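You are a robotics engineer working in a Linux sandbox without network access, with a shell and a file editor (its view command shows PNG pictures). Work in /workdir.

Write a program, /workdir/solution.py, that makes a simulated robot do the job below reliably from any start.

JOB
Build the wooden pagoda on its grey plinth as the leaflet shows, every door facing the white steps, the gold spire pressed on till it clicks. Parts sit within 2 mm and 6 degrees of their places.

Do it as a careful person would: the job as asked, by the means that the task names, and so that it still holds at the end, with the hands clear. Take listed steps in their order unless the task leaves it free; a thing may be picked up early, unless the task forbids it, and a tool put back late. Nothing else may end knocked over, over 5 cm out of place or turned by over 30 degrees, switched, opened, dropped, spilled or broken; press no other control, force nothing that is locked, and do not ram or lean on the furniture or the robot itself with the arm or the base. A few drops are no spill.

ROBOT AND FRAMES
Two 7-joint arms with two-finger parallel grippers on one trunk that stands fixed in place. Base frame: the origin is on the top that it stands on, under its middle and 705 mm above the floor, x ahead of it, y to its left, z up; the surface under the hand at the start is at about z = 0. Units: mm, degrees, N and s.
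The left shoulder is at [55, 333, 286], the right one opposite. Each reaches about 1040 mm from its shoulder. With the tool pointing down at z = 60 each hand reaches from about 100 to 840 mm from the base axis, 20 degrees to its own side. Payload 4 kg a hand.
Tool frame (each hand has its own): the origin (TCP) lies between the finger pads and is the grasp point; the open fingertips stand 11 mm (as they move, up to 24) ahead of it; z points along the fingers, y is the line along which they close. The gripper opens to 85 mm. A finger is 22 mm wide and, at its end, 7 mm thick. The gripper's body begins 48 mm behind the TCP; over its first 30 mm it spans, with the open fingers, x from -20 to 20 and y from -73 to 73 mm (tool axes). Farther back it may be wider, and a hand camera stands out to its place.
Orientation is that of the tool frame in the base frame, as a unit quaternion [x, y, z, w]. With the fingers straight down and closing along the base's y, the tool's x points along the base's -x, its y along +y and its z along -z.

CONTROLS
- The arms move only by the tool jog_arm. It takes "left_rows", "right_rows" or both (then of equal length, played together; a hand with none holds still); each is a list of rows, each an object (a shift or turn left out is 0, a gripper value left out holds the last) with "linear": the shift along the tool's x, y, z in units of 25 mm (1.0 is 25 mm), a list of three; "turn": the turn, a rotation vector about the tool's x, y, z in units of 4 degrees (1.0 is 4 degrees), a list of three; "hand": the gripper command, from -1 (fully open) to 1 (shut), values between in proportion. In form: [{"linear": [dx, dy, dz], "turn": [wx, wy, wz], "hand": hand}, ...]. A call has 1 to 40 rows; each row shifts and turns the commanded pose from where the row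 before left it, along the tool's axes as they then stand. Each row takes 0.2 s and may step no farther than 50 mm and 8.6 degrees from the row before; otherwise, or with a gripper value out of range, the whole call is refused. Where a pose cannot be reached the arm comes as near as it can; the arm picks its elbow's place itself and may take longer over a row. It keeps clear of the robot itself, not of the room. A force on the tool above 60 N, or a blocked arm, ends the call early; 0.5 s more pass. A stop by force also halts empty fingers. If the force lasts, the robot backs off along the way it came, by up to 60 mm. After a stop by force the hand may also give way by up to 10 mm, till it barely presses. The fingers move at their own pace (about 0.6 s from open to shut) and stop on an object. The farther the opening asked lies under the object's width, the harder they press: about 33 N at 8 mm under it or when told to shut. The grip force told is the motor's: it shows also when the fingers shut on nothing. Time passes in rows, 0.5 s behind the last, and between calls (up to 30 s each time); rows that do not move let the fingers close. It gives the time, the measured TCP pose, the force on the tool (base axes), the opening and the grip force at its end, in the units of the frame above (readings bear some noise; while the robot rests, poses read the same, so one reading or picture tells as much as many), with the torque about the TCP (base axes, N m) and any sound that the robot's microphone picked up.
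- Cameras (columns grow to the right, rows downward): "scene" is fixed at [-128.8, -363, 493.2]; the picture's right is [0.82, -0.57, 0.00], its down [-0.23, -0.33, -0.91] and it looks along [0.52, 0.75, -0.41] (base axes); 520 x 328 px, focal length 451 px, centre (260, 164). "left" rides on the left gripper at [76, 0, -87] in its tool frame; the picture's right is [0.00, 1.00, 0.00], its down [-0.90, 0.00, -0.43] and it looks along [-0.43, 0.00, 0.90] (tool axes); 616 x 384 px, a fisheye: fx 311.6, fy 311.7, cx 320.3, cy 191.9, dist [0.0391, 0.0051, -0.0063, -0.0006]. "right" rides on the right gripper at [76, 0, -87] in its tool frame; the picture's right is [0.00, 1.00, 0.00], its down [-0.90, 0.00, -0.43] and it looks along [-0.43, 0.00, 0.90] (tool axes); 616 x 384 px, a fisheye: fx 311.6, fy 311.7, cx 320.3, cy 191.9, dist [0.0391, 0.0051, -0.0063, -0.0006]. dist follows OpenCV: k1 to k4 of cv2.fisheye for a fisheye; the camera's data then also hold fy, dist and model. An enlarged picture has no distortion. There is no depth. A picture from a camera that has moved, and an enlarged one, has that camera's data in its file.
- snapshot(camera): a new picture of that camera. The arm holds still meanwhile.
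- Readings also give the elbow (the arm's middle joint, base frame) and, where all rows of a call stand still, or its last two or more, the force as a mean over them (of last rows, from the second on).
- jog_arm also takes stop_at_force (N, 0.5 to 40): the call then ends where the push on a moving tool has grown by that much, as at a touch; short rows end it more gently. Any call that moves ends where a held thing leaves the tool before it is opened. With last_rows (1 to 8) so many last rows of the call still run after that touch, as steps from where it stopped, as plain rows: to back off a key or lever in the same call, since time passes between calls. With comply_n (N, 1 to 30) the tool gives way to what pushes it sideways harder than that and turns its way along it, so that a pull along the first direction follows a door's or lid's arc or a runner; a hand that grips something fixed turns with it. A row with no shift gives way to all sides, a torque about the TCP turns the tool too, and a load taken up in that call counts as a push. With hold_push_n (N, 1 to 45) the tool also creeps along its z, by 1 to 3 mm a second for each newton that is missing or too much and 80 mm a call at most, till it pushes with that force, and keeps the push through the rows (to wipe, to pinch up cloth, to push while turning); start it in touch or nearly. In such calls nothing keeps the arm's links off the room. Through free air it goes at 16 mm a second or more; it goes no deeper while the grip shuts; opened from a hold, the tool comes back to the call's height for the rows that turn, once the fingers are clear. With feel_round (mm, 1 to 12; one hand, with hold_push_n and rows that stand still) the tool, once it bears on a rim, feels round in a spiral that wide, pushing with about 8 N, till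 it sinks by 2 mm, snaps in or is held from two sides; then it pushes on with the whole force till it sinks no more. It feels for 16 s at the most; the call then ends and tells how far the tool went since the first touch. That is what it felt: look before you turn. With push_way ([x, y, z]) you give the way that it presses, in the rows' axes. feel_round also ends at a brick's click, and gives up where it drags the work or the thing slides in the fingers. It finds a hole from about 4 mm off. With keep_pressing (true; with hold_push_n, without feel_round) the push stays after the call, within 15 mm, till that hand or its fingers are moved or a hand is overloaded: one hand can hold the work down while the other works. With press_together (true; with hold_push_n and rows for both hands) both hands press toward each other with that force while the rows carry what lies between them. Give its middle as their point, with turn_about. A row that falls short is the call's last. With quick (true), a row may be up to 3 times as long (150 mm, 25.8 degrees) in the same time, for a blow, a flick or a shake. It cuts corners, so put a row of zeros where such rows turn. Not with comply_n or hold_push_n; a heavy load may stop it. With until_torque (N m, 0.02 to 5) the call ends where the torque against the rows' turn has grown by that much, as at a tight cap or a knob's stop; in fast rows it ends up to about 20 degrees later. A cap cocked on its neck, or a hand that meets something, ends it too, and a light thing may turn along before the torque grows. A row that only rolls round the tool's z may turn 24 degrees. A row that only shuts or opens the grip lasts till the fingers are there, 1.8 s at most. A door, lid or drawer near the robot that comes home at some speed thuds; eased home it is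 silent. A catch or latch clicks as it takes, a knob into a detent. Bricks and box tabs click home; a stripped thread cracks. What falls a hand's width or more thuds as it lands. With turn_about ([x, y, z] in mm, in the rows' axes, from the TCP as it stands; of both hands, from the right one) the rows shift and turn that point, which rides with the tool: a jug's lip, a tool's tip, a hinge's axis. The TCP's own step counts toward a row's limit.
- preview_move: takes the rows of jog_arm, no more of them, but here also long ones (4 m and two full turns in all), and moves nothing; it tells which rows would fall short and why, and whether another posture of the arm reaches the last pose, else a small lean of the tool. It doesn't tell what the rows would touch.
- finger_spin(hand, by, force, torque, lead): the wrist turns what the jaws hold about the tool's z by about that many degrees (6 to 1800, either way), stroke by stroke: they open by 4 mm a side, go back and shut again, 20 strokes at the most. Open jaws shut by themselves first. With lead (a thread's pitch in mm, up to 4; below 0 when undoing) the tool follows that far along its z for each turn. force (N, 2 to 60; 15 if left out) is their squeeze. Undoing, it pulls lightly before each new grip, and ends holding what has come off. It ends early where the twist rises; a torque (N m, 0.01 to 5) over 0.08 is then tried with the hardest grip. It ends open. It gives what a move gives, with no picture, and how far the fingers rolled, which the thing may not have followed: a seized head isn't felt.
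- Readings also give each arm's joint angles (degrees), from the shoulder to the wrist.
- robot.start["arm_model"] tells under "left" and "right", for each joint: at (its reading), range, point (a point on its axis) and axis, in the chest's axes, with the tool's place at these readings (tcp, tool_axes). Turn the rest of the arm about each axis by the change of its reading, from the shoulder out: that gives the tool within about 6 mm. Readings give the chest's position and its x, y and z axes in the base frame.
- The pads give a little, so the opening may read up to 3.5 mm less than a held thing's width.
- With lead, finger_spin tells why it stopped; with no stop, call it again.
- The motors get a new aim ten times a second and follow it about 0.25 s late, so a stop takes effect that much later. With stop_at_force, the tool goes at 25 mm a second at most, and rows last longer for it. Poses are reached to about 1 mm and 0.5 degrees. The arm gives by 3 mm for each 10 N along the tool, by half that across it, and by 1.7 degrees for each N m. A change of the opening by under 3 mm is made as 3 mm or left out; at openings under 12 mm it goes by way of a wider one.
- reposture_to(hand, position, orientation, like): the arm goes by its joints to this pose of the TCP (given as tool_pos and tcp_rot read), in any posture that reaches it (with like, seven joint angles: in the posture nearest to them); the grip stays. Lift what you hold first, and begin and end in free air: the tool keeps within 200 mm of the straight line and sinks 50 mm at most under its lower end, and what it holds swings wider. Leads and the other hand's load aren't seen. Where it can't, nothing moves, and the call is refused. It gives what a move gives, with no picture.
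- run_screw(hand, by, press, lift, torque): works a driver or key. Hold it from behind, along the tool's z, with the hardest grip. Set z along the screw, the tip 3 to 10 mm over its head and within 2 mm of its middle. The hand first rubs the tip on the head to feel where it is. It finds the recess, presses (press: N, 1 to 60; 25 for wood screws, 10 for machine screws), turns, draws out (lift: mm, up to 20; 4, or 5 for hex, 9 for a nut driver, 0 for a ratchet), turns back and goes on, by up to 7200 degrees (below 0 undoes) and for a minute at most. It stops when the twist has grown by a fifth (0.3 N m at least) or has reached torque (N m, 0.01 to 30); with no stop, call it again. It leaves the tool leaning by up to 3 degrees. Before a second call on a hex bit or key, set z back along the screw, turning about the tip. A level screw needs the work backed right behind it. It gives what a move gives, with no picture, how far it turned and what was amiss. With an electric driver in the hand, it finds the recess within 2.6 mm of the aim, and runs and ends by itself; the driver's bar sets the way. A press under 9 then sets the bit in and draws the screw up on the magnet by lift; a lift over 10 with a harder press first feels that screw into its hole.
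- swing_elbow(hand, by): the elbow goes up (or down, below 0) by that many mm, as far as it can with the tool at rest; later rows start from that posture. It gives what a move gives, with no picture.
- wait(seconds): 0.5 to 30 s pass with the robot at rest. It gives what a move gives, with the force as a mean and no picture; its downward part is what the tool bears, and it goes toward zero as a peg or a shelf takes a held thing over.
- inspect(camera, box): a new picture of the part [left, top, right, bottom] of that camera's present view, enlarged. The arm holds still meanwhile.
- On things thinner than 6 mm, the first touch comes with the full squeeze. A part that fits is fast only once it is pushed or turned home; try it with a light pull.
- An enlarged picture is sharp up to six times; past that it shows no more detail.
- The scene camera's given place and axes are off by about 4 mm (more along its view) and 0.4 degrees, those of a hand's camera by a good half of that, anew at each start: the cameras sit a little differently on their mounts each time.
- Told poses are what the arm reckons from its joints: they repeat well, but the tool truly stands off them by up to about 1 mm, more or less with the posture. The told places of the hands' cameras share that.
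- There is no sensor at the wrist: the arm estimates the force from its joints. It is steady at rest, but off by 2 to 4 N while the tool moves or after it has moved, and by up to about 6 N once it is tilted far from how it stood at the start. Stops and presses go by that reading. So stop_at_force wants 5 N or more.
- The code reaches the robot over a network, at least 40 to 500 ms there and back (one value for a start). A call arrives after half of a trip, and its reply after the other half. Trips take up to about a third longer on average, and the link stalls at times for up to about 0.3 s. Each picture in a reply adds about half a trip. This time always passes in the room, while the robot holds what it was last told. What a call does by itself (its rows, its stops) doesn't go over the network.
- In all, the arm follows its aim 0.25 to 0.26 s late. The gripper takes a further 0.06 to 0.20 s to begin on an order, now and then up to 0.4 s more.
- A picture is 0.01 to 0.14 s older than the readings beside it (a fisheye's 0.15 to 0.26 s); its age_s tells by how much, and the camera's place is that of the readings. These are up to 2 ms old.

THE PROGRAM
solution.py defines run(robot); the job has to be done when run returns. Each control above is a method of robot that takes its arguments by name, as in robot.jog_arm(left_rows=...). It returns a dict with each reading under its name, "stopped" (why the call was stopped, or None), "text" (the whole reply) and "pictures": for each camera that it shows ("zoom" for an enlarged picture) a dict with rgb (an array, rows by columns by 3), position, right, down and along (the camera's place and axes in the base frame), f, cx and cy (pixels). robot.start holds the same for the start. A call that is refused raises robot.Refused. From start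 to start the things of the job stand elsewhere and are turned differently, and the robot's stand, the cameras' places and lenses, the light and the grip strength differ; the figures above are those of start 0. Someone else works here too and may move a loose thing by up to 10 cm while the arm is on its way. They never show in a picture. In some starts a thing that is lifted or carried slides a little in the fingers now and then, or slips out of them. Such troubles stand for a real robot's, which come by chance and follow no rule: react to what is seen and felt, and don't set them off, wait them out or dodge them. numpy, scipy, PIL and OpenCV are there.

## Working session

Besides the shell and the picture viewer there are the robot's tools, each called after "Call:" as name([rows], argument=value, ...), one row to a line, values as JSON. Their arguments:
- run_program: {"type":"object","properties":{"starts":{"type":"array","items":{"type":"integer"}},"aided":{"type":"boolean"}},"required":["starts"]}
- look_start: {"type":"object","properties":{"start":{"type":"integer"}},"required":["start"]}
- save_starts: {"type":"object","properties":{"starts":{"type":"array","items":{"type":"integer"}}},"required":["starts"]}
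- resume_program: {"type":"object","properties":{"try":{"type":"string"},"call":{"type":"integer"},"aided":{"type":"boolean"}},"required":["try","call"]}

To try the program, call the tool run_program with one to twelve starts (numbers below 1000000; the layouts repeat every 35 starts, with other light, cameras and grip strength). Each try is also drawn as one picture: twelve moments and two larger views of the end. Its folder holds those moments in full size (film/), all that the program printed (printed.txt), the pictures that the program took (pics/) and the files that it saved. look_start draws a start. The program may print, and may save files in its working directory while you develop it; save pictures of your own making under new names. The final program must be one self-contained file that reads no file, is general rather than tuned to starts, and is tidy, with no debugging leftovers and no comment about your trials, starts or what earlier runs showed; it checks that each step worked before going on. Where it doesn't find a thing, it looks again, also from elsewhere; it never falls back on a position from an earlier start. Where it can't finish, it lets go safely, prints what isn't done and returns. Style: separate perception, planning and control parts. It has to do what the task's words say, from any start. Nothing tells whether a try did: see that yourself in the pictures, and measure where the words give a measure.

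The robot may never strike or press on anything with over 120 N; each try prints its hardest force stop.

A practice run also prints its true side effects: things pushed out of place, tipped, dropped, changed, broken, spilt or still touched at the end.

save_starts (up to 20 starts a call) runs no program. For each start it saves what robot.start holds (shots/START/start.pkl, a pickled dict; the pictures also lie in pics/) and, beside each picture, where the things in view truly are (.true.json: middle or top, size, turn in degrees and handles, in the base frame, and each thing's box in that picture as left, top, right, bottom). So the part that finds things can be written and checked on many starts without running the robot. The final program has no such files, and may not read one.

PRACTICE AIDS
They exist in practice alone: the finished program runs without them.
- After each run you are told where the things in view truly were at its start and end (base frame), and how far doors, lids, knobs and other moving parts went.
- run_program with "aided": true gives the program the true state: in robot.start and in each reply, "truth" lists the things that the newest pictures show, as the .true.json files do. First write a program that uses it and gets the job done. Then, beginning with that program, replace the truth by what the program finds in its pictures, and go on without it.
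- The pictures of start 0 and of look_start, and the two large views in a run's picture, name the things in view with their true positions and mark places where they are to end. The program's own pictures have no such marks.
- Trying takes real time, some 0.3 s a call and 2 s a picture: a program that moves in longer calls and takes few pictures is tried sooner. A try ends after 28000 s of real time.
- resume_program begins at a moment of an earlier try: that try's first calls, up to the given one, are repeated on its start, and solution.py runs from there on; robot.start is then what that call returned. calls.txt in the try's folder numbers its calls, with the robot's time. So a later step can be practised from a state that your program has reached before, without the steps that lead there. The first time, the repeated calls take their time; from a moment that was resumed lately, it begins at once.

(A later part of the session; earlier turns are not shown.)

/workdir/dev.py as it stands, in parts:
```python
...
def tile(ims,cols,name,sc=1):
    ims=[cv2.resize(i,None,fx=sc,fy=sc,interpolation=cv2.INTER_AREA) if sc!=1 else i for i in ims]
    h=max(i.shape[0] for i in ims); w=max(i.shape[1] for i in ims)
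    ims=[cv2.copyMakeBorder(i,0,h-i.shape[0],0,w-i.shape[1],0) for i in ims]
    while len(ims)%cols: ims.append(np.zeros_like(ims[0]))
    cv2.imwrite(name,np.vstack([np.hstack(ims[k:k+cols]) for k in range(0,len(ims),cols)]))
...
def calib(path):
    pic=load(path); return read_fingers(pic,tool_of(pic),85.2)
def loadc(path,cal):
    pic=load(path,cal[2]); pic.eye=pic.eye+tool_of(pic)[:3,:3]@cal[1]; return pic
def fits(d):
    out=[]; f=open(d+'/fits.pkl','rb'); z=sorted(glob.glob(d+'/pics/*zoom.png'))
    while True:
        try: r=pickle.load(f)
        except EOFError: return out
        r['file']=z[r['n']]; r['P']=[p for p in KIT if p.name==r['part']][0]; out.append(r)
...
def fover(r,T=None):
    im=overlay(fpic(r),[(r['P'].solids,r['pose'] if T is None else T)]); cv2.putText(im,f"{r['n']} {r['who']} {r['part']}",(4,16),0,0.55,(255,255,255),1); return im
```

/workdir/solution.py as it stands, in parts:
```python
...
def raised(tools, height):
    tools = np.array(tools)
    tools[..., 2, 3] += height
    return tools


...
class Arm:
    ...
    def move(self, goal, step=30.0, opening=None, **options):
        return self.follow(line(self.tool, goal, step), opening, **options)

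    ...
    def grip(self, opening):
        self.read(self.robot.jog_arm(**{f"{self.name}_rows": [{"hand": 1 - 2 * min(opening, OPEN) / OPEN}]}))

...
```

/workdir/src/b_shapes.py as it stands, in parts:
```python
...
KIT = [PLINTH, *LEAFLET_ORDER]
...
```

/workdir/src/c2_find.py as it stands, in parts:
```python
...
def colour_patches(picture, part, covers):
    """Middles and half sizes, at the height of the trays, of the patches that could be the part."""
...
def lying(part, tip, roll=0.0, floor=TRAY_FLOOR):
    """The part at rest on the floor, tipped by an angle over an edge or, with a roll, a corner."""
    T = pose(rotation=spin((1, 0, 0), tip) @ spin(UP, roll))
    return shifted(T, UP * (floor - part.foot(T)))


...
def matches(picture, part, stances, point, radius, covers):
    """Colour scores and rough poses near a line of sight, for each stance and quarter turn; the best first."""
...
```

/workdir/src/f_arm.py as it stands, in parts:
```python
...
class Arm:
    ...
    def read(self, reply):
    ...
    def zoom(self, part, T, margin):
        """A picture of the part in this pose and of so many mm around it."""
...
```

Call:
run_program(starts=[1,2,29,30])

```text
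start 1: the program ran to its end; ended at 442 s after 248 calls; force stops 0; side effects: none; picture: runs/015_start1/film.png
truly, at the start (base frame, mm): pagoda plinth middle [310.0, -35.0, 17.0], turned 61.0 degrees; large pagoda storey middle [213.0, 199.0, 28.0], turned -14.0 degrees; large pagoda roof middle [304.0, 313.0, 24.0], turned -88.0 degrees; medium pagoda storey middle [260.0, -227.0, 28.0], turned -172.0 degrees; medium pagoda roof middle [360.0, -267.0, 24.0], turned -93.0 degrees; small pagoda storey middle [260.0, -311.0, 28.0], turned -104.0 degrees; small pagoda roof middle [312.0, 182.0, 24.0], turned -86.0 degrees; pagoda spire middle [206.0, 295.0, 26.0], turned -94.0 degrees; teal fish ball middle [478.0, 284.0, 52.0], turned -90.0 degrees; green and orange spiky ball middle [579.0, 269.0, 59.0], turned 11.0 degrees; pink and blue spiky ball middle [535.0, 369.0, 59.0], turned 13.0 degrees; leaflet middle [602.0, -125.0, 133.0], turned -87.0 degrees; clear scalloped dish middle [531.0, 308.0, 15.0], turned -90.0 degrees; grey plush raccoon middle [719.0, 226.0, 90.0]; red plush dog middle [717.0, 406.0, 103.0]; wooden play tray middle [267.0, 250.0, 7.0], turned -94.0 degrees
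truly, at the end (base frame, mm): pagoda plinth middle [311.0, -36.0, 17.0], turned 62.0 degrees; large pagoda storey middle [307.0, -34.0, 46.0], turned 62.0 degrees; large pagoda roof middle [307.0, -34.0, 76.0], turned -28.0 degrees; medium pagoda storey middle [307.0, -33.0, 106.0], turned 62.0 degrees; medium pagoda roof middle [308.0, -33.0, 136.0], turned -28.0 degrees; small pagoda storey middle [308.0, -33.0, 166.0], turned 62.0 degrees; small pagoda roof middle [308.0, -33.0, 196.0], turned -118.0 degrees; pagoda spire middle [308.0, -33.0, 227.0], turned -93.0 degrees; curtain middle [532.0, 544.0, 681.0], its own corners [[800.0, 584.0, 9.0], [304.0, 438.0, 9.0], [340.0, 454.0, 1655.0], [793.0, 585.0, 1655.0]], 2% lying open
truly, parts that move: top grey drawer slides from 0 (shut) to 296 (open) mm: 0 at the start, 0 to 0 on the way, 0 at the end; left birch drawer slides from 0 (shut) to 304 (open) mm: 0 at the start, 0 to 0 on the way, 0 at the end
there is no place for the spire.
Setback: there is no place for the spire.
Setback: there is no place for the spire.
Setback: there is no place for the spire.
Setback: there is no place for the spire.
  reply 434.5 None stopped in row 14 (right hand): the force on the tool changed by as much as was asked; the commanded pose now lies on the row's line, as far along as the tool got
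located spire [[308.6 -33.  208.2] y2.1 t0.6 c0.60 a0.93 v1.00] change [0.8 0.2 0.9]
Not done: the spire.
cpu 50

start 2: the program ran to its end; ended at 401 s after 166 calls; force stops 0; side effects: none; picture: runs/015_start2/film.png
truly, at the start (base frame, mm): pagoda plinth middle [203.0, 488.0, 17.0], turned -162.0 degrees; large pagoda storey middle [190.0, 712.0, 28.0], turned -14.0 degrees; large pagoda roof middle [280.0, 826.0, 24.0], turned -88.0 degrees; medium pagoda storey middle [199.0, 337.0, 28.0], turned -176.0 degrees; medium pagoda roof middle [296.0, 290.0, 24.0], turned -97.0 degrees; small pagoda storey middle [193.0, 253.0, 28.0], turned -108.0 degrees; small pagoda roof middle [289.0, 695.0, 24.0], turned -86.0 degrees; pagoda spire middle [182.0, 808.0, 26.0], turned -94.0 degrees; yellow stacking ring middle [450.0, 125.0, 61.0], turned -90.0 degrees; orange stacking ring middle [450.0, 125.0, 43.0], turned -90.0 degrees; shape sorter lid middle [413.0, -65.0, 89.0], turned to -0.0 degrees (shut 0.0, open 115.0); red stacking ring middle [450.0, 125.0, 25.0], turned -90.0 degrees; ring stacker middle [450.0, 125.0, 72.0], turned -90.0 degrees; shape sorter box middle [415.0, -65.0, 43.0], turned -90.0 degrees; green stacking ring middle [315.0, 135.0, 9.0], turned -90.0 degrees; red cube block middle [280.0, 10.0, 16.0], turned -90.0 degrees
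truly, at the end (base frame, mm): pagoda plinth middle [204.0, 486.0, 17.0], turned -162.0 degrees; large pagoda storey middle [206.0, 482.0, 46.0], turned -162.0 degrees; large pagoda roof middle [280.0, 826.0, 24.0], turned -88.0 degrees; medium pagoda storey middle [199.0, 337.0, 28.0], turned -176.0 degrees; medium pagoda roof middle [296.0, 290.0, 24.0], turned -97.0 degrees; small pagoda storey middle [193.0, 253.0, 28.0], turned -108.0 degrees; small pagoda roof middle [289.0, 695.0, 24.0], turned -86.0 degrees; pagoda spire middle [182.0, 808.0, 26.0], turned -94.0 degrees
truly, parts that move: shape sorter lid turns from 0 (shut) to 115 (open) degrees: -0 at the start, -0 to -0 on the way, -0 at the end; left birch drawer slides from 0 (shut) to 304 (open) mm: 0 at the start, 0 to 0 on the way, 0 at the end; music box crank turns from 0 (shut) to 360 (open) degrees: -0 at the start, -0 to -0 on the way, -0 at the end; small spray bottle trigger turns from 0 (shut) to 20 (open) degrees: -0 at the start, -0 to -0 on the way, -0 at the end; music box drum turns from 0 (shut) to 360 (open) degrees: -0 at the start, -0 to -0 on the way, -0 at the end; dial turns from 0 (shut) to 355 (open) degrees: 0 at the start, 0 to 0 on the way, 0 at the end
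7 c0.79 a0.39 v1.00]
lead 0.75 large roof [[ 257.  -336.8   41.8] y-176.5 t115.2 c0.72 a0.50 v1.00]
lead 0.63 large roof [[304.4 126.7  43.5] y27.0 t144.5 c0.58 a0.23 v1.00]
lead 0.58 large roof [[ 206.9 -527.8   34.2] y98.8 t176.2 c0.37 a0.48 v1.00]
lead 0.86 large roof [[ 182.4 -541.    26.6] y83.4 t149.6 c0.87 a0.63 v1.00]
Setback: no hand can take the large roof as it lies.
Not done: the large roof, the medium storey, the medium roof, the small storey, the small roof, the spire.
cpu 228

start 29: the program ran to its end; ended at 1139 s after 388 calls; force stops 1, the hardest at 80 N; side effects: plush dog was pushed out of place; picture: runs/015_start29/film.png
truly, at the start (base frame, mm): pagoda plinth middle [215.0, 335.0, 17.0], turned 170.0 degrees; large pagoda storey middle [189.0, 557.0, 28.0], turned -3.0 degrees; large pagoda roof middle [256.0, 686.0, 24.0], turned -77.0 degrees; medium pagoda storey middle [187.0, 165.0, 28.0], turned -172.0 degrees; medium pagoda roof middle [287.0, 125.0, 24.0], turned -93.0 degrees; small pagoda storey middle [187.0, 81.0, 28.0], turned -104.0 degrees; small pagoda roof middle [289.0, 559.0, 24.0], turned -75.0 degrees; pagoda spire middle [164.0, 650.0, 26.0], turned -83.0 degrees; yellow stacking ring middle [450.0, -25.0, 61.0], turned -90.0 degrees; wooden play tray middle [232.0, 617.0, 7.0], turned -83.0 degrees; orange stacking ring middle [450.0, -25.0, 43.0], turned -90.0 degrees; red stacking ring middle [450.0, -25.0, 25.0], turned -90.0 degrees; ring stacker middle [450.0, -25.0, 72.0], turned -90.0 degrees; green stacking ring middle [315.0, -15.0, 9.0], turned -90.0 degrees; teal fish ball middle [428.0, 684.0, 52.0], turned -90.0 degrees; shape sorter lid middle [413.0, -215.0, 89.0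], turned to -0.0 degrees (shut 0.0, open 115.0)
truly, at the end (base frame, mm): pagoda plinth middle [215.0, 335.0, 17.0], turned 170.0 degrees; large pagoda storey middle [214.0, 330.0, 46.0], turned 170.0 degrees; large pagoda roof middle [214.0, 331.0, 76.0], turned -100.0 degrees; medium pagoda storey middle [214.0, 331.0, 106.0], turned 170.0 degrees; medium pagoda roof middle [214.0, 331.0, 136.0], turned -100.0 degrees; small pagoda storey middle [214.0, 332.0, 166.0], turned 169.0 degrees; small pagoda roof middle [214.0, 332.0, 196.0], turned -101.0 degrees; pagoda spire middle [214.0, 332.0, 226.0], turned -153.0 degrees; grey plush raccoon middle [672.0, 628.0, 90.0]; green and orange spiky ball middle [529.0, 669.0, 59.0], turned 11.0 degrees; red plush dog middle [674.0, 877.0, 105.0]; pink and blue spiky ball middle [486.0, 769.0, 59.0], turned 13.0 degrees; clear scalloped dish middle [481.0, 708.0, 15.0], turned -90.0 degrees; teal fish ball middle [428.0, 684.0, 52.0], turned -90.0 degrees
truly, parts that move: shape sorter lid turns from 0 (shut) to 115 (open) degrees: -0 at the start, -0 to -0 on the way, -0 at the end; top grey drawer slides from 0 (shut) to 296 (open) mm: 0 at the start, 0 to 0 on the way, 0 at the end; middle grey drawer slides from 0 (shut) to 296 (open) mm: 0 at the start, 0 to 0 on the way, 0 at the end; left birch drawer slides from 0 (shut) to 304 (open) mm: 0 at the start, 0 to 0 on the way, 0 at the end
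w the measured one
Setback: the left arm was stopped (stopped (left hand): the force on the tool passed its limit at 80 N (the readings are from after the stop); the commanded pose is now the measured one).
  reply 1137.8 None stopped (left hand): the arm was blocked (hand on something outside); the commanded pose is now the measured one
SETBACK the left arm was stopped (stopped (left hand): the arm was blocked (hand on something outside); the commanded pose is now the measured one)
cpu 621

start 30: the program ran to its end; ended at 221 s after 149 calls; force stops 0; side effects: none; picture: runs/015_start30/film.png
truly, at the start (base frame, mm): pagoda plinth middle [226.0, 483.0, 17.0], turned -1.0 degrees; large pagoda storey middle [182.0, 702.0, 28.0], turned -7.0 degrees; large pagoda roof middle [257.0, 826.0, 24.0], turned -81.0 degrees; medium pagoda storey middle [183.0, 328.0, 28.0], turned -168.0 degrees; medium pagoda roof middle [285.0, 296.0, 24.0], turned -89.0 degrees; small pagoda storey middle [189.0, 245.0, 28.0], turned -100.0 degrees; small pagoda roof middle [282.0, 697.0, 24.0], turned -79.0 degrees; pagoda spire middle [163.0, 796.0, 26.0], turned -87.0 degrees; shape sorter lid middle [413.0, -65.0, 89.0], turned to -0.0 degrees (shut 0.0, open 115.0); yellow stacking ring middle [450.0, 125.0, 61.0], turned -90.0 degrees; orange stacking ring middle [450.0, 125.0, 43.0], turned -90.0 degrees; shape sorter box middle [415.0, -65.0, 43.0], turned -90.0 degrees; red stacking ring middle [450.0, 125.0, 25.0], turned -90.0 degrees; red cube block middle [280.0, 10.0, 16.0], turned -90.0 degrees; ring stacker middle [450.0, 125.0, 72.0], turned -90.0 degrees; green stacking ring middle [315.0, 135.0, 9.0], turned -90.0 degrees
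truly, at the end (base frame, mm): pagoda plinth middle [226.0, 483.0, 17.0], turned -1.0 degrees; large pagoda storey middle [226.0, 487.0, 46.0], turned -1.0 degrees; large pagoda roof middle [226.0, 488.0, 76.0], turned 179.0 degrees; medium pagoda storey middle [183.0, 328.0, 28.0], turned -168.0 degrees; medium pagoda roof middle [285.0, 296.0, 24.0], turned -89.0 degrees; small pagoda storey middle [189.0, 245.0, 28.0], turned -100.0 degrees; small pagoda roof middle [282.0, 697.0, 24.0], turned -79.0 degrees; pagoda spire middle [163.0, 796.0, 26.0], turned -87.0 degrees
truly, parts that move: shape sorter lid turns from 0 (shut) to 115 (open) degrees: -0 at the start, -0 to -0 on the way, -0 at the end; left birch drawer slides from 0 (shut) to 304 (open) mm: 0 at the start, 0 to 0 on the way, 0 at the end
torey is not between the fingers.
plan medium storey left lean -42
located medium storey [[182.5 328.3   5. ] y-167.7 t0.1 c0.80 a1.00 v1.00] change [ 0.8 -0.4 -0.1]
walls medium storey ['door', 'window', 'window', 'window']
before closing [[184.2 321.2   5. ] y-172.6 t0.2 c0.20 a0.55 v1.00] change [ 1.7 -7.2 -0.1] tool off [ 0.9 -1.1  1.3]
Setback: the medium storey is not between the fingers.
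Not done: the medium storey, the medium roof, the small storey, the small roof, the spire.
cpu 29
```

```bash
cd /workdir; cat > lg.sh <<'E'
#!/bin/sh
# compact log
grep -v '^ *$' $1/printed.txt | grep -v -E '^(walls|hover|view)' | sed 's/the force on the tool changed by as much.*/F/; s/stopped in row/row/' | cut -c1-${2:-170}
E
chmod +x lg.sh; ./lg.sh runs/015_start1 | sed -n '/plan spire/,$p' | head -40; echo ======; ./lg.sh runs/015_start2 | sed -n '1,60p'
```

```text
plan spire right lean 0
located spire [[207.  294.8   5.9] y0.5 t0.2 c1.00 a0.94 v1.00] change [ 2.2 -0.8  0.2]
before closing [[206.6 295.3   6.1] y-0.1 t0.1 c0.97 a0.98 v1.00] change [-0.4  0.5  0.2] tool off [-0.2  0.2  0.5]
held spire [[206.6 294.8  37.1] y-0.1 t1.0 c0.96 a1.00 v0.73] change [-0.8 -0.3  0.2] [ 0.  -0.8 -0. ]
located small roof [[306.4 -35.4 176.2] y61.6 t0.7 c0.75 a0.94 v0.87] change [ 0.  -0.6 -0.7]
held spire [[289.5 -25.4 247.1] y1.5 t0.4 c0.89 a0.97 v0.71] change [-0.  -0.  -2.4] [-0.1  0.5  0. ]
held spire [[306.3 -35.3 224.8] y1.5 t0.1 c0.86 a1.00 v0.72] change [ 0.1  0.1 -0.1] [-0.1  0.   0. ]
  reply 382.3 None row 11 (right hand): F
lowered spire [0.1  0.52 2.85] row 11 (right hand)
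  reply 385.0 None row 11 (right hand): F
pressed 14 [0.51 0.75 1.64]
pressed 22 [ 0.88  1.72 -4.06]
  reply 392.3 None row 17 (right hand): F
pressed 30 [ 2.03  3.02 -3.67]
  reply 397.5 None row 21 (right hand): F
pressed 40 [ 3.09  5.08 -3.47]
located small roof [[307.8 -33.9 176.3] y61.8 t0.2 c0.80 a0.97 v0.87] change [1.4 1.5 0.1]
held spire [[324.2 -45.3 250.9] y1.7 t1.3 c0.92 a0.99 v0.71] change [-0.8 -0.  -6.3] [-0.1 -1.2  0. ]
held spire [[308.4 -33.6 224.4] y1.7 t0.1 c0.90 a1.00 v0.69] change [ 0.1  0.  -0.1] [-0.  -0.1 -0. ]
  reply 407.4 None row 11 (right hand): F
lowered spire [-0.09  0.69  2.99] row 11 (right hand)
  reply 409.9 None row 10 (right hand): F
pressed 14 [0.18 0.84 2.99]
  reply 413.1 None row 14 (right hand): F
pressed 22 [-0.07  0.61  2.88]
  reply 417.2 None row 17 (right hand): F
pressed 30 [0.46 1.17 2.89]
  reply 422.2 None row 21 (right hand): F
pressed 40 [0.93 1.12 2.68]
Setback: there is no place for the spire.
Setback: there is no place for the spire.
Setback: there is no place for the spire.
Setback: there is no place for the spire.
Setback: there is no place for the spire.
Setback: there is no place for the spire.
Setback: there is no place for the spire.
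Setback: there is no place for the spire.
Setback: there is no place for the spire.
Setback: there is no place for the spire.
  reply 434.5 None row 14 (right hand): F
======
right fingers 0.96 [-0.3  0.9 -0.5]
left fingers 0.97 [ 0.  -0.3 -2.3]
lead 0.96 plinth [[203.4 484.2  -3. ] y-162.5 t0.0 c0.97 a0.94 v0.97]
lead 0.89 medium storey [[198.5 336.6   3.7] y3.9 t0.0 c0.95 a0.98 v1.00]
lead 0.84 spire [[182.4 809.    4.4] y-1.9 t0.0 c0.97 a0.96 v1.00]
lead 0.81 small storey [[190.8 252.9  -0.7] y71.5 t0.0 c0.86 a0.80 v1.00]
lead 0.8 medium roof [[295.4 288.9   3.2] y82.6 t0.0 c0.97 a0.95 v1.00]
lead 0.71 large storey [[188.9 714.6   1.6] y75.6 t0.0 c0.77 a0.99 v1.00]
lead 0.61 small roof [[288.8 697.2   1.7] y4.0 t0.0 c0.95 a0.99 v1.00]
lead 0.53 large roof [[548.1 891.3   5.9] y17.9 t0.0 c0.52 a0.56 v1.00]
lead 0.4 large roof [[485.  947.6   6. ] y0.0 t0.0 c0.00 a0.00 v0.00]
plan large storey left lean -7
located large storey [[190.6 711.9   4.3] y-14.1 t0.1 c0.94 a1.00 v1.00] change [ 1.6 -2.7  2.7]
before closing [[190.5 711.8   4.8] y-14.1 t0.2 c0.68 a0.99 v1.00] change [-0.1 -0.1  0.5] tool off [-0.5  0.2 -1.3]
held large storey [[190.2 712.2  34.4] y-14.1 t0.3 c0.76 a0.98 v0.87] change [-0.1  0.8 -0.2] [-0.2 -0.2 -0. ]
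located plinth [[204.6 482.2  -0.4] y-162.4 t0.3 c0.92 a0.92 v0.94] change [ 1.2 -2.   2.6]
held large storey [[145.5 570.   60.9] y-162.5 t0.4 c0.69 a1.00 v0.87] change [-0.  -0.   0.1] [ 0.   0.1 -0. ]
held large storey [[205.  482.4  43.5] y-162.5 t0.1 c0.89 a1.00 v0.93] change [ 0.   0.  -0.1] [ 0.  -0.1  0. ]
  reply 76.7 None row 8 (left hand): F
lowered large storey [-1.    0.78  6.32] row 8 (left hand): 
  reply 87.0 None row 10 (left hand): it sank and bears again, or is held from two sides; the commanded pose is now the measured one
felt [ 0.45 -0.33 -2.78]
located large storey [[205.3 480.8  21.6] y-161.8 t0.4 c0.98 a0.96 v0.85] change [ 0.3 -1.1  0.8]
SEATED large storey [ 0.7 -1.4 -2. ] 0.7
lead 0.89 large roof [[ 267.2 -334.3   61.2] y-143.9 t121.9 c1.00 a0.29 v1.00]
lead 0.59 large roof [[314.8 121.2  33.6] y71.5 t140.1 c0.56 a0.24 v1.00]
lead 0.9 large roof [[ 193.1 -519.3   50.8] y152.1 t159.5 c0.77 a0.65 v0.60]
Setback: no hand can take the large roof as it lies.
lead 0.79 large roof [[ 197.1 -532.    35.8] y-156.6 t169.2 c0.52 a0.45 v1.00]
lead 0.75 large roof [[ 274.8 -338.4   62.3] y-154.7 t68.4 c0.65 a0.41 v1.00]
lead 0.68 large roof [[ 270.2 -331.4   49. ] y2.2 t114.7 c1.00 a0.41 v1.00]
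lead 0.79 large roof [[ 261.  -339.5   62.3] y-168.2 t77.8 c0.85 a0.47 v1.00]
lead 0.75 large roof [[ 183.5 -529.6   38.3] y76.8 t147.1 c0.81 a0.59 v1.00]
Setback: no hand can take the large roof as it lies.
lead 0.75 large roof [[ 249.2 -337.9   25.5] y-172.3 t35.9 c0.64 a0.61 v1.00]
lead 0.74 large roof [[ 203.1 -539.3   38.9] y-103.0 t82.2 c0.82 a0.47 v1.00]
lead 0.65 large roof [[ 193.4 -528.9   48.7] y102.9 t154.2 c0.78 a0.60 v1.00]
Setback: no hand can take the large roof as it lies.
lead 0.88 large roof [[ 181.4 -532.1   35.5] y95.9 t144.3 c0.89 a0.64 v1.00]
Setback: no hand can take the large roof as it lies.
lead 0.87 large roof [[ 190.3 -532.6   43.4] y-179.2 t150.6 c0.68 a0.27 v1.00]
lead 0.8 large roof [[ 254.6 -320.6   51. ] y32.9 t117.6 c0.88 a0.61 v0.54]
Setback: no hand can take the large roof as it lies.
lead 0.77 large roof [[ 257.6 -309.8   56.9] y-173.1 t117.1 c0.56 a0.49 v1.00]
lead 0.63 large roof [[ 246.2 -331.7   44.5] y-99.6 t139.4 c1.00 a0.41 v1.00]
lead 0.67 large roof [[ 271.9 -332.    68.3] y-155.8 t78.5 c0.57 a0.28 v1.00]
lead 0.67 large roof [[ 267.  -332.3   63. ] y-158.4 t77.3 c0.63 a0.37 v1.00]
lead 0.63 large roof [[ 211.4 -525.    38.8] y102.8 t145.4 c0.61 a0.24 v1.00]
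lead 0.74 large roof [[ 194.6 -533.9   43.7] y179.0 t158.7 c0.77 a0.52 v1.00]
lead 0.7 large roof [[329.4  78.   58.8] y-47.9 t49.7 c0.57 a0.20 v1.00]
lead 0.66 large roof [[ 267.5 -343.8   72. ] y-149.0 t106.6 c0.75 a0.48 v1.00]
lead 0.63 large roof [[ 193.1 -534.8   41.6] y88.8 t158.8 c0.71 a0.52 v1.00]
lead 0.97 large roof [[ 510.3 1018.7    3. ] y0.0 t0.0 c0.00 a0.00 v0.00]
lead 0.93 large roof [[ 188.8 -533.9   45. ] y171.0 t145.1 c0.93 a0.86 v0.48]
Setback: no hand can take the large roof as it lies.
lead 0.79 large roof [[ 279.1 -367.7   71.7] y70.4 t115.6 c0.67 a0.55 v1.00]
lead 0.68 large roof [[ 197.4 -536.5   34.1] y-104.8 t169.0 c0.55 a0.41 v1.00]
lead 0.81 large roof [[ 260.2 -339.1   60.7] y-162.9 t114.6 c0.98 a0.64 v0.75]
Setback: no hand can take the large roof as it lies.
lead 0.75 large roof [[ 291.8 -301.2   52.3] y15.4 t73.3 c0.68 a0.18 v1.00]
```

```bash
cd /workdir && ./lg.sh runs/015_start29 | sed -n '/plan spire/,$p' | head -70
```

```text
plan spire left lean 0
located spire [[164.3 648.6   5. ] y-1.2 t0.1 c1.00 a0.92 v1.00] change [ 3.7 -1.9  1.6]
before closing [[164.5 649.3   5.4] y-1.0 t0.1 c0.97 a0.98 v1.00] change [0.2 0.7 0.4] tool off [ 1.1 -0.4 -0.7]
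held spire [[164.  649.1  35.3] y-0.9 t1.2 c0.95 a0.98 v0.73] change [-0.3 -0.9 -0.5] [ 0.4 -1.2  0. ]
located small roof [[213.2 330.8 177.2] y169.4 t0.0 c0.77 a0.94 v0.87] change [0.4 0.2 0.4]
held spire [[217.3 349.3 244.5] y-70.5 t0.4 c0.91 a0.99 v0.72] change [ 0.3 -0.  -0.4] [0.1 0.2 0. ]
held spire [[213.3 330.3 224.1] y-70.7 t0.3 c0.73 a0.99 v0.73] change [-0.2 -0.   0.2] [ 0.1 -0.2  0. ]
  reply 579.7 None row 11 (left hand): F
lowered spire [0.34 0.79 2.25] row 11 (left hand):
  reply 582.3 snap row 9 (left hand): F
pressed 14 [0.91 0.84 0.95]
first fit spire [[223.8 326.7 215.1] y-69.7 t13.2 c0.60 a0.60 v1.00]
second fit spire [[225.1 326.8 220.1] y-62.7 t10.6 c0.66 a0.61 v1.00]
second fit spire [[225.1 326.8 220.2] y-62.6 t10.4 c0.66 a0.61 v1.00]
Setback: the spire is not where it was.
lead 0.99 spire [[235.6 332.7  95.9] y179.4 t99.1 c-0.03 a0.47 v0.36]
lead 0.51 spire [[398.4 346.3 208.8] y-80.2 t19.2 c0.00 a0.06 v0.17]
lead 0.99 spire [[265.7 336.3   9.6] y8.8 t50.2 c0.00 a1.00 v0.07]
lead 0.98 spire [[285.4 273.3  20.8] y-50.0 t115.0 c1.00 a0.00 v0.05]
lead 0.71 spire [[541.7  63.3  13.5] y44.0 t91.5 c0.53 a0.44 v1.00]
lead 0.63 spire [[497.9 327.3   4.8] y-93.7 t38.3 c0.54 a0.37 v1.00]
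lead 0.62 spire [[583.8 116.9  11.1] y-123.1 t74.3 c0.62 a0.41 v1.00]
lead 1.0 spire [[224.  357.1 131.4] y109.4 t86.7 c0.22 a0.72 v0.32]
lead 1.0 spire [[245.1 311.3 146.9] y-46.8 t21.3 c-0.01 a0.23 v0.25]
lead 1.0 spire [[178.1 374.3 117.2] y0.0 t0.0 c0.04 a0.00 v0.04]
lead 0.86 spire [[634.6 875.6  31.9] y139.3 t92.7 c0.85 a0.98 v0.39]
Setback: no hand can take the spire as it lies.
lead 0.57 spire [[685.4 716.1  63.2] y136.5 t165.5 c0.53 a0.77 v1.00]
lead 0.55 spire [[617.5 718.5  40.8] y55.6 t136.5 c0.49 a0.69 v1.00]
lead 0.55 spire [[667.4 695.9 -25.3] y18.4 t13.6 c0.62 a0.59 v1.00]
lead 0.55 spire [[736.2 769.6  23.1] y168.2 t153.5 c0.56 a0.89 v1.00]
Setback: no hand can take the spire as it lies.
lead 0.66 spire [[605.9 857.2  17.9] y-146.9 t112.8 c0.51 a0.63 v0.65]
lead 0.52 spire [[608.6 919.8 -10.9] y176.1 t133.5 c0.60 a0.78 v1.00]
Setback: no hand can take the spire as it lies.
lead 0.76 spire [[751.4 909.6  14.9] y-82.9 t47.1 c0.24 a0.54 v1.00]
lead 0.54 spire [[691.1 935.5  38.9] y7.3 t164.2 c0.36 a0.35 v1.00]
lead 0.53 spire [[642.8 869.9   9.1] y-88.8 t26.0 c0.57 a0.78 v1.00]
lead 0.61 spire [[657.1 709.6  41.2] y26.5 t166.4 c0.58 a0.79 v1.00]
Setback: no hand can take the spire as it lies.
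lead 0.7 spire [[578.9 809.6  33.6] y-135.1 t136.0 c0.74 a0.68 v1.00]
Setback: no hand can take the spire as it lies.
lead 0.78 spire [[626.4 752.8  35. ] y176.5 t157.2 c0.74 a0.88 v1.00]
Setback: no hand can take the spire as it lies.
lead 0.93 spire [[667.1 803.   24.7] y4.8 t43.1 c0.91 a0.53 v1.00]
plan spire left lean 0
  reply 1134.2 None stopped (left hand): the force on the tool passed its limit at 80 N (the readings are from after the stop); the commanded pose is now the measured one
Setback: the left arm was stopped (stopped (left hand): the force on the tool passed its limit at 80 N (the readings are from after the stop); the commanded pose is now t
  reply 1137.8 None stopped (left hand): the arm was blocked (hand on something outside); the commanded pose is now the measured one
SETBACK the left arm was stopped (stopped (left hand): the arm was blocked (hand on something outside); the commanded pose is now the measured one)
cpu 621
```

```bash
cd /workdir && cat > q2.py <<'E'
exec(open('dev.py').read())
ims=[]
F=fits('runs/015_start29'); k=[i for i,r in enumerate(F) if r['part']=='spire' and r['who']=='locate']
r=F[k[1]]; ims+=[fover(r,r['guess']),fover(r)]
F=fits('runs/015_start30'); r=F[-1]; ims+=[fover(r,r['guess']),fover(r)]
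z=sorted(glob.glob('runs/015_start2/pics/*zoom.png'))
ims+=[cv2.imread(f) for f in z[2:4]]
tile(ims,3,'v/a.png',0.75)
E
python q2.py
```

```text
(no output)
```

View /workdir/v/a.png

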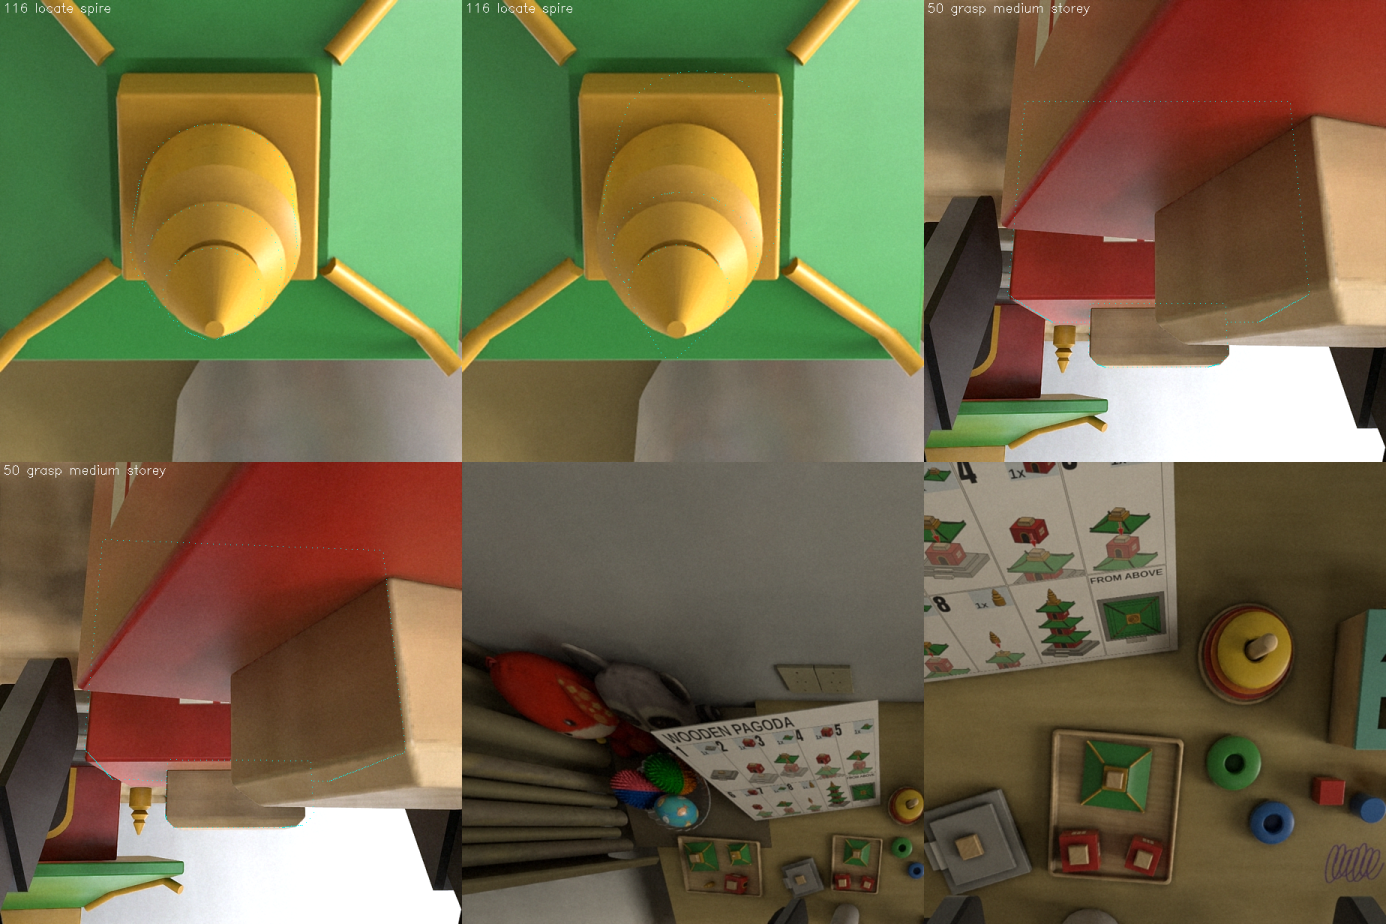

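```bash
cd /workdir && cat > q3.py <<'E'
exec(open('dev.py').read())
d='runs/015_start2'; z=sorted(glob.glob(d+'/pics/*zoom.png')); cal=calib(z[1]); print(cal)
pic=loadc(z[2],cal); p=KIT[2]
for m,h in colour_patches(pic,p,[]): print(m,h,[ (round(s,2),T[:3,3]) for s,T in matches(pic,p,[lying(p,0)],m,8+max(0,h-p.width/2)*0.7,[])[:1]])
c=pic.colours; im=np.dstack([c['gold'],c['green'],c['red']])*255
tile([cv2.imread(z[2])[330:,150:],im.astype(np.uint8)[330:,150:]],2,'v/a.png',1.5)
E
python q3.py
```

```text
(np.float64(0.9690721649484536), array([-0.72, -0.79, -2.2 ]), array([53.78, 51.43, 44.09], dtype=float32))
[453.66 115.62  15.  ] 48.462947787244474 [(np.float64(0.0), array([452.71, 117.35,   6.  ]))]
[539.62 884.7   15.  ] 60.96179575887686 [(np.float64(0.53), array([547.49, 890.82,   6.  ]))]
```

View /workdir/v/a.png

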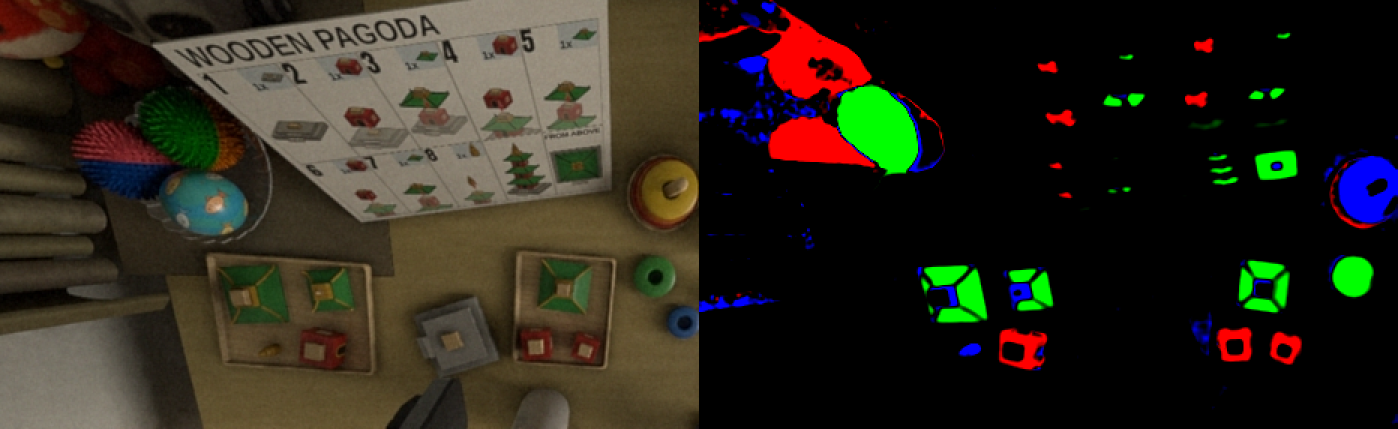

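```bash
cd /workdir && grep -n -E ' (37[5-9]|38[0-9])\.' runs/015_start1/calls.txt; cat src/[a-f]*.py > solution.py; cat >> solution.py <<'E'

def say(*w): print(*w)
def say_reply(reply):
    if reply.get("heard") or reply.get("stopped"): print("  reply", reply.get("clock"), reply.get("heard"), str(reply.get("stopped"))[:40], reply["right_ft_force"], reply["right_gripper_width"])
class A(Arm):
    def __init__(self, robot):
        self.robot,self.name,self.load,self.heard=robot,'right',None,''; self.read(robot.start)
def run(robot):
    np.set_printoptions(suppress=True, precision=2)
    a=A(robot); T0=a.tool.copy(); print('start',T0[:3,3],a.opening)
    a.grip(36); a.move(raised(T0,14),5); a.grip(0); print('regrip',a.opening,(a.tool-T0)[:3,3])
    robot.inspect(camera='right',box=[220,150,420,350])
    for push in (8,15,24,33,40):
        a.move(raised(T0,5-0.35*push-6),1.0,stop_at_force=push); print(push,(a.tool-T0)[:3,3],a.opening,a.heard)
        robot.inspect(camera='right',box=[220,150,420,350])
        if a.heard: break
    a.grip(36); a.move(raised(a.tool,60),15)
    robot.inspect(camera='right',box=[220,100,420,300])
E
```

```text
217:217 375.0 s inspect
218:218 375.9 s inspect
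219:219 377.1 s jog_arm
220:220 378.2 s jog_arm
221:221 378.3 s inspect
222:222 379.6 s jog_arm
223:223 382.3 s jog_arm
224:224 385.0 s jog_arm
225:225 388.4 s jog_arm
```

Call:
resume_program(try="015_start1", call=223)

```text
start 1: the program ran to its end; ended at 396 s after 13 calls; force stops 0; side effects: none; picture: runs/016_start1/film.png
truly, at the start (base frame, mm): pagoda plinth middle [310.0, -35.0, 17.0], turned 61.0 degrees; large pagoda storey middle [213.0, 199.0, 28.0], turned -14.0 degrees; large pagoda roof middle [304.0, 313.0, 24.0], turned -88.0 degrees; medium pagoda storey middle [260.0, -227.0, 28.0], turned -172.0 degrees; medium pagoda roof middle [360.0, -267.0, 24.0], turned -93.0 degrees; small pagoda storey middle [260.0, -311.0, 28.0], turned -104.0 degrees; small pagoda roof middle [312.0, 182.0, 24.0], turned -86.0 degrees; pagoda spire middle [206.0, 295.0, 26.0], turned -94.0 degrees; teal fish ball middle [478.0, 284.0, 52.0], turned -90.0 degrees; green and orange spiky ball middle [579.0, 269.0, 59.0], turned 11.0 degrees; pink and blue spiky ball middle [535.0, 369.0, 59.0], turned 13.0 degrees; leaflet middle [602.0, -125.0, 133.0], turned -87.0 degrees; clear scalloped dish middle [531.0, 308.0, 15.0], turned -90.0 degrees; grey plush raccoon middle [719.0, 226.0, 90.0]; red plush dog middle [717.0, 406.0, 103.0]; wooden play tray middle [267.0, 250.0, 7.0], turned -94.0 degrees
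truly, at the end (base frame, mm): pagoda plinth middle [311.0, -36.0, 17.0], turned 62.0 degrees; large pagoda storey middle [307.0, -34.0, 46.0], turned 62.0 degrees; large pagoda roof middle [307.0, -34.0, 76.0], turned -28.0 degrees; medium pagoda storey middle [306.0, -34.0, 106.0], turned 62.0 degrees; medium pagoda roof middle [306.0, -33.0, 136.0], turned -28.0 degrees; small pagoda storey middle [306.0, -34.0, 166.0], turned 61.0 degrees; small pagoda roof middle [306.0, -34.0, 196.0], turned -119.0 degrees; pagoda spire middle [306.0, -34.0, 226.0], turned -91.0 degrees; curtain middle [532.0, 544.0, 681.0], its own corners [[800.0, 584.0, 9.0], [304.0, 438.0, 9.0], [340.0, 454.0, 1655.0], [793.0, 585.0, 1655.0]], 2% lying open; leaflet middle [602.0, -125.0, 133.0], turned -87.0 degrees; wooden play tray middle [316.0, -267.0, 7.0], turned -90.0 degrees; wooden play tray middle [267.0, 250.0, 7.0], turned -94.0 degrees; teal fish ball middle [478.0, 284.0, 52.0], turned -90.0 degrees
truly, parts that move: top grey drawer slides from 0 (shut) to 296 (open) mm: 0 at the start, 0 to 0 on the way, 0 at the end; left birch drawer slides from 0 (shut) to 304 (open) mm: 0 at the start, 0 to 0 on the way, 0 at the end
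  reply 382.3 None stopped in row 11 (right hand): the forc [-0.9, 0.7, 1.1] 20.0
start [306.7 -33.9 234.9] 20.0
regrip 15.1 [-0.2  0.4 14.1]
  reply 387.3 None stopped in row 5 (right hand): the force [-0.8, 0.2, 0.6] 15.1
8 [ 0.2  0.8 14.1] 15.1 
  reply 389.9 None stopped in row 10 (right hand): the forc [-0.6, 0.8, 2.9] 15.1
15 [ 0.8  1.1 13.9] 15.1 
  reply 394.0 snap stopped in row 17 (right hand): the forc [-0.4, 0.8, 1.6] 15.1
24 [ 0.7  1.3 12.1] 15.1 snap
```

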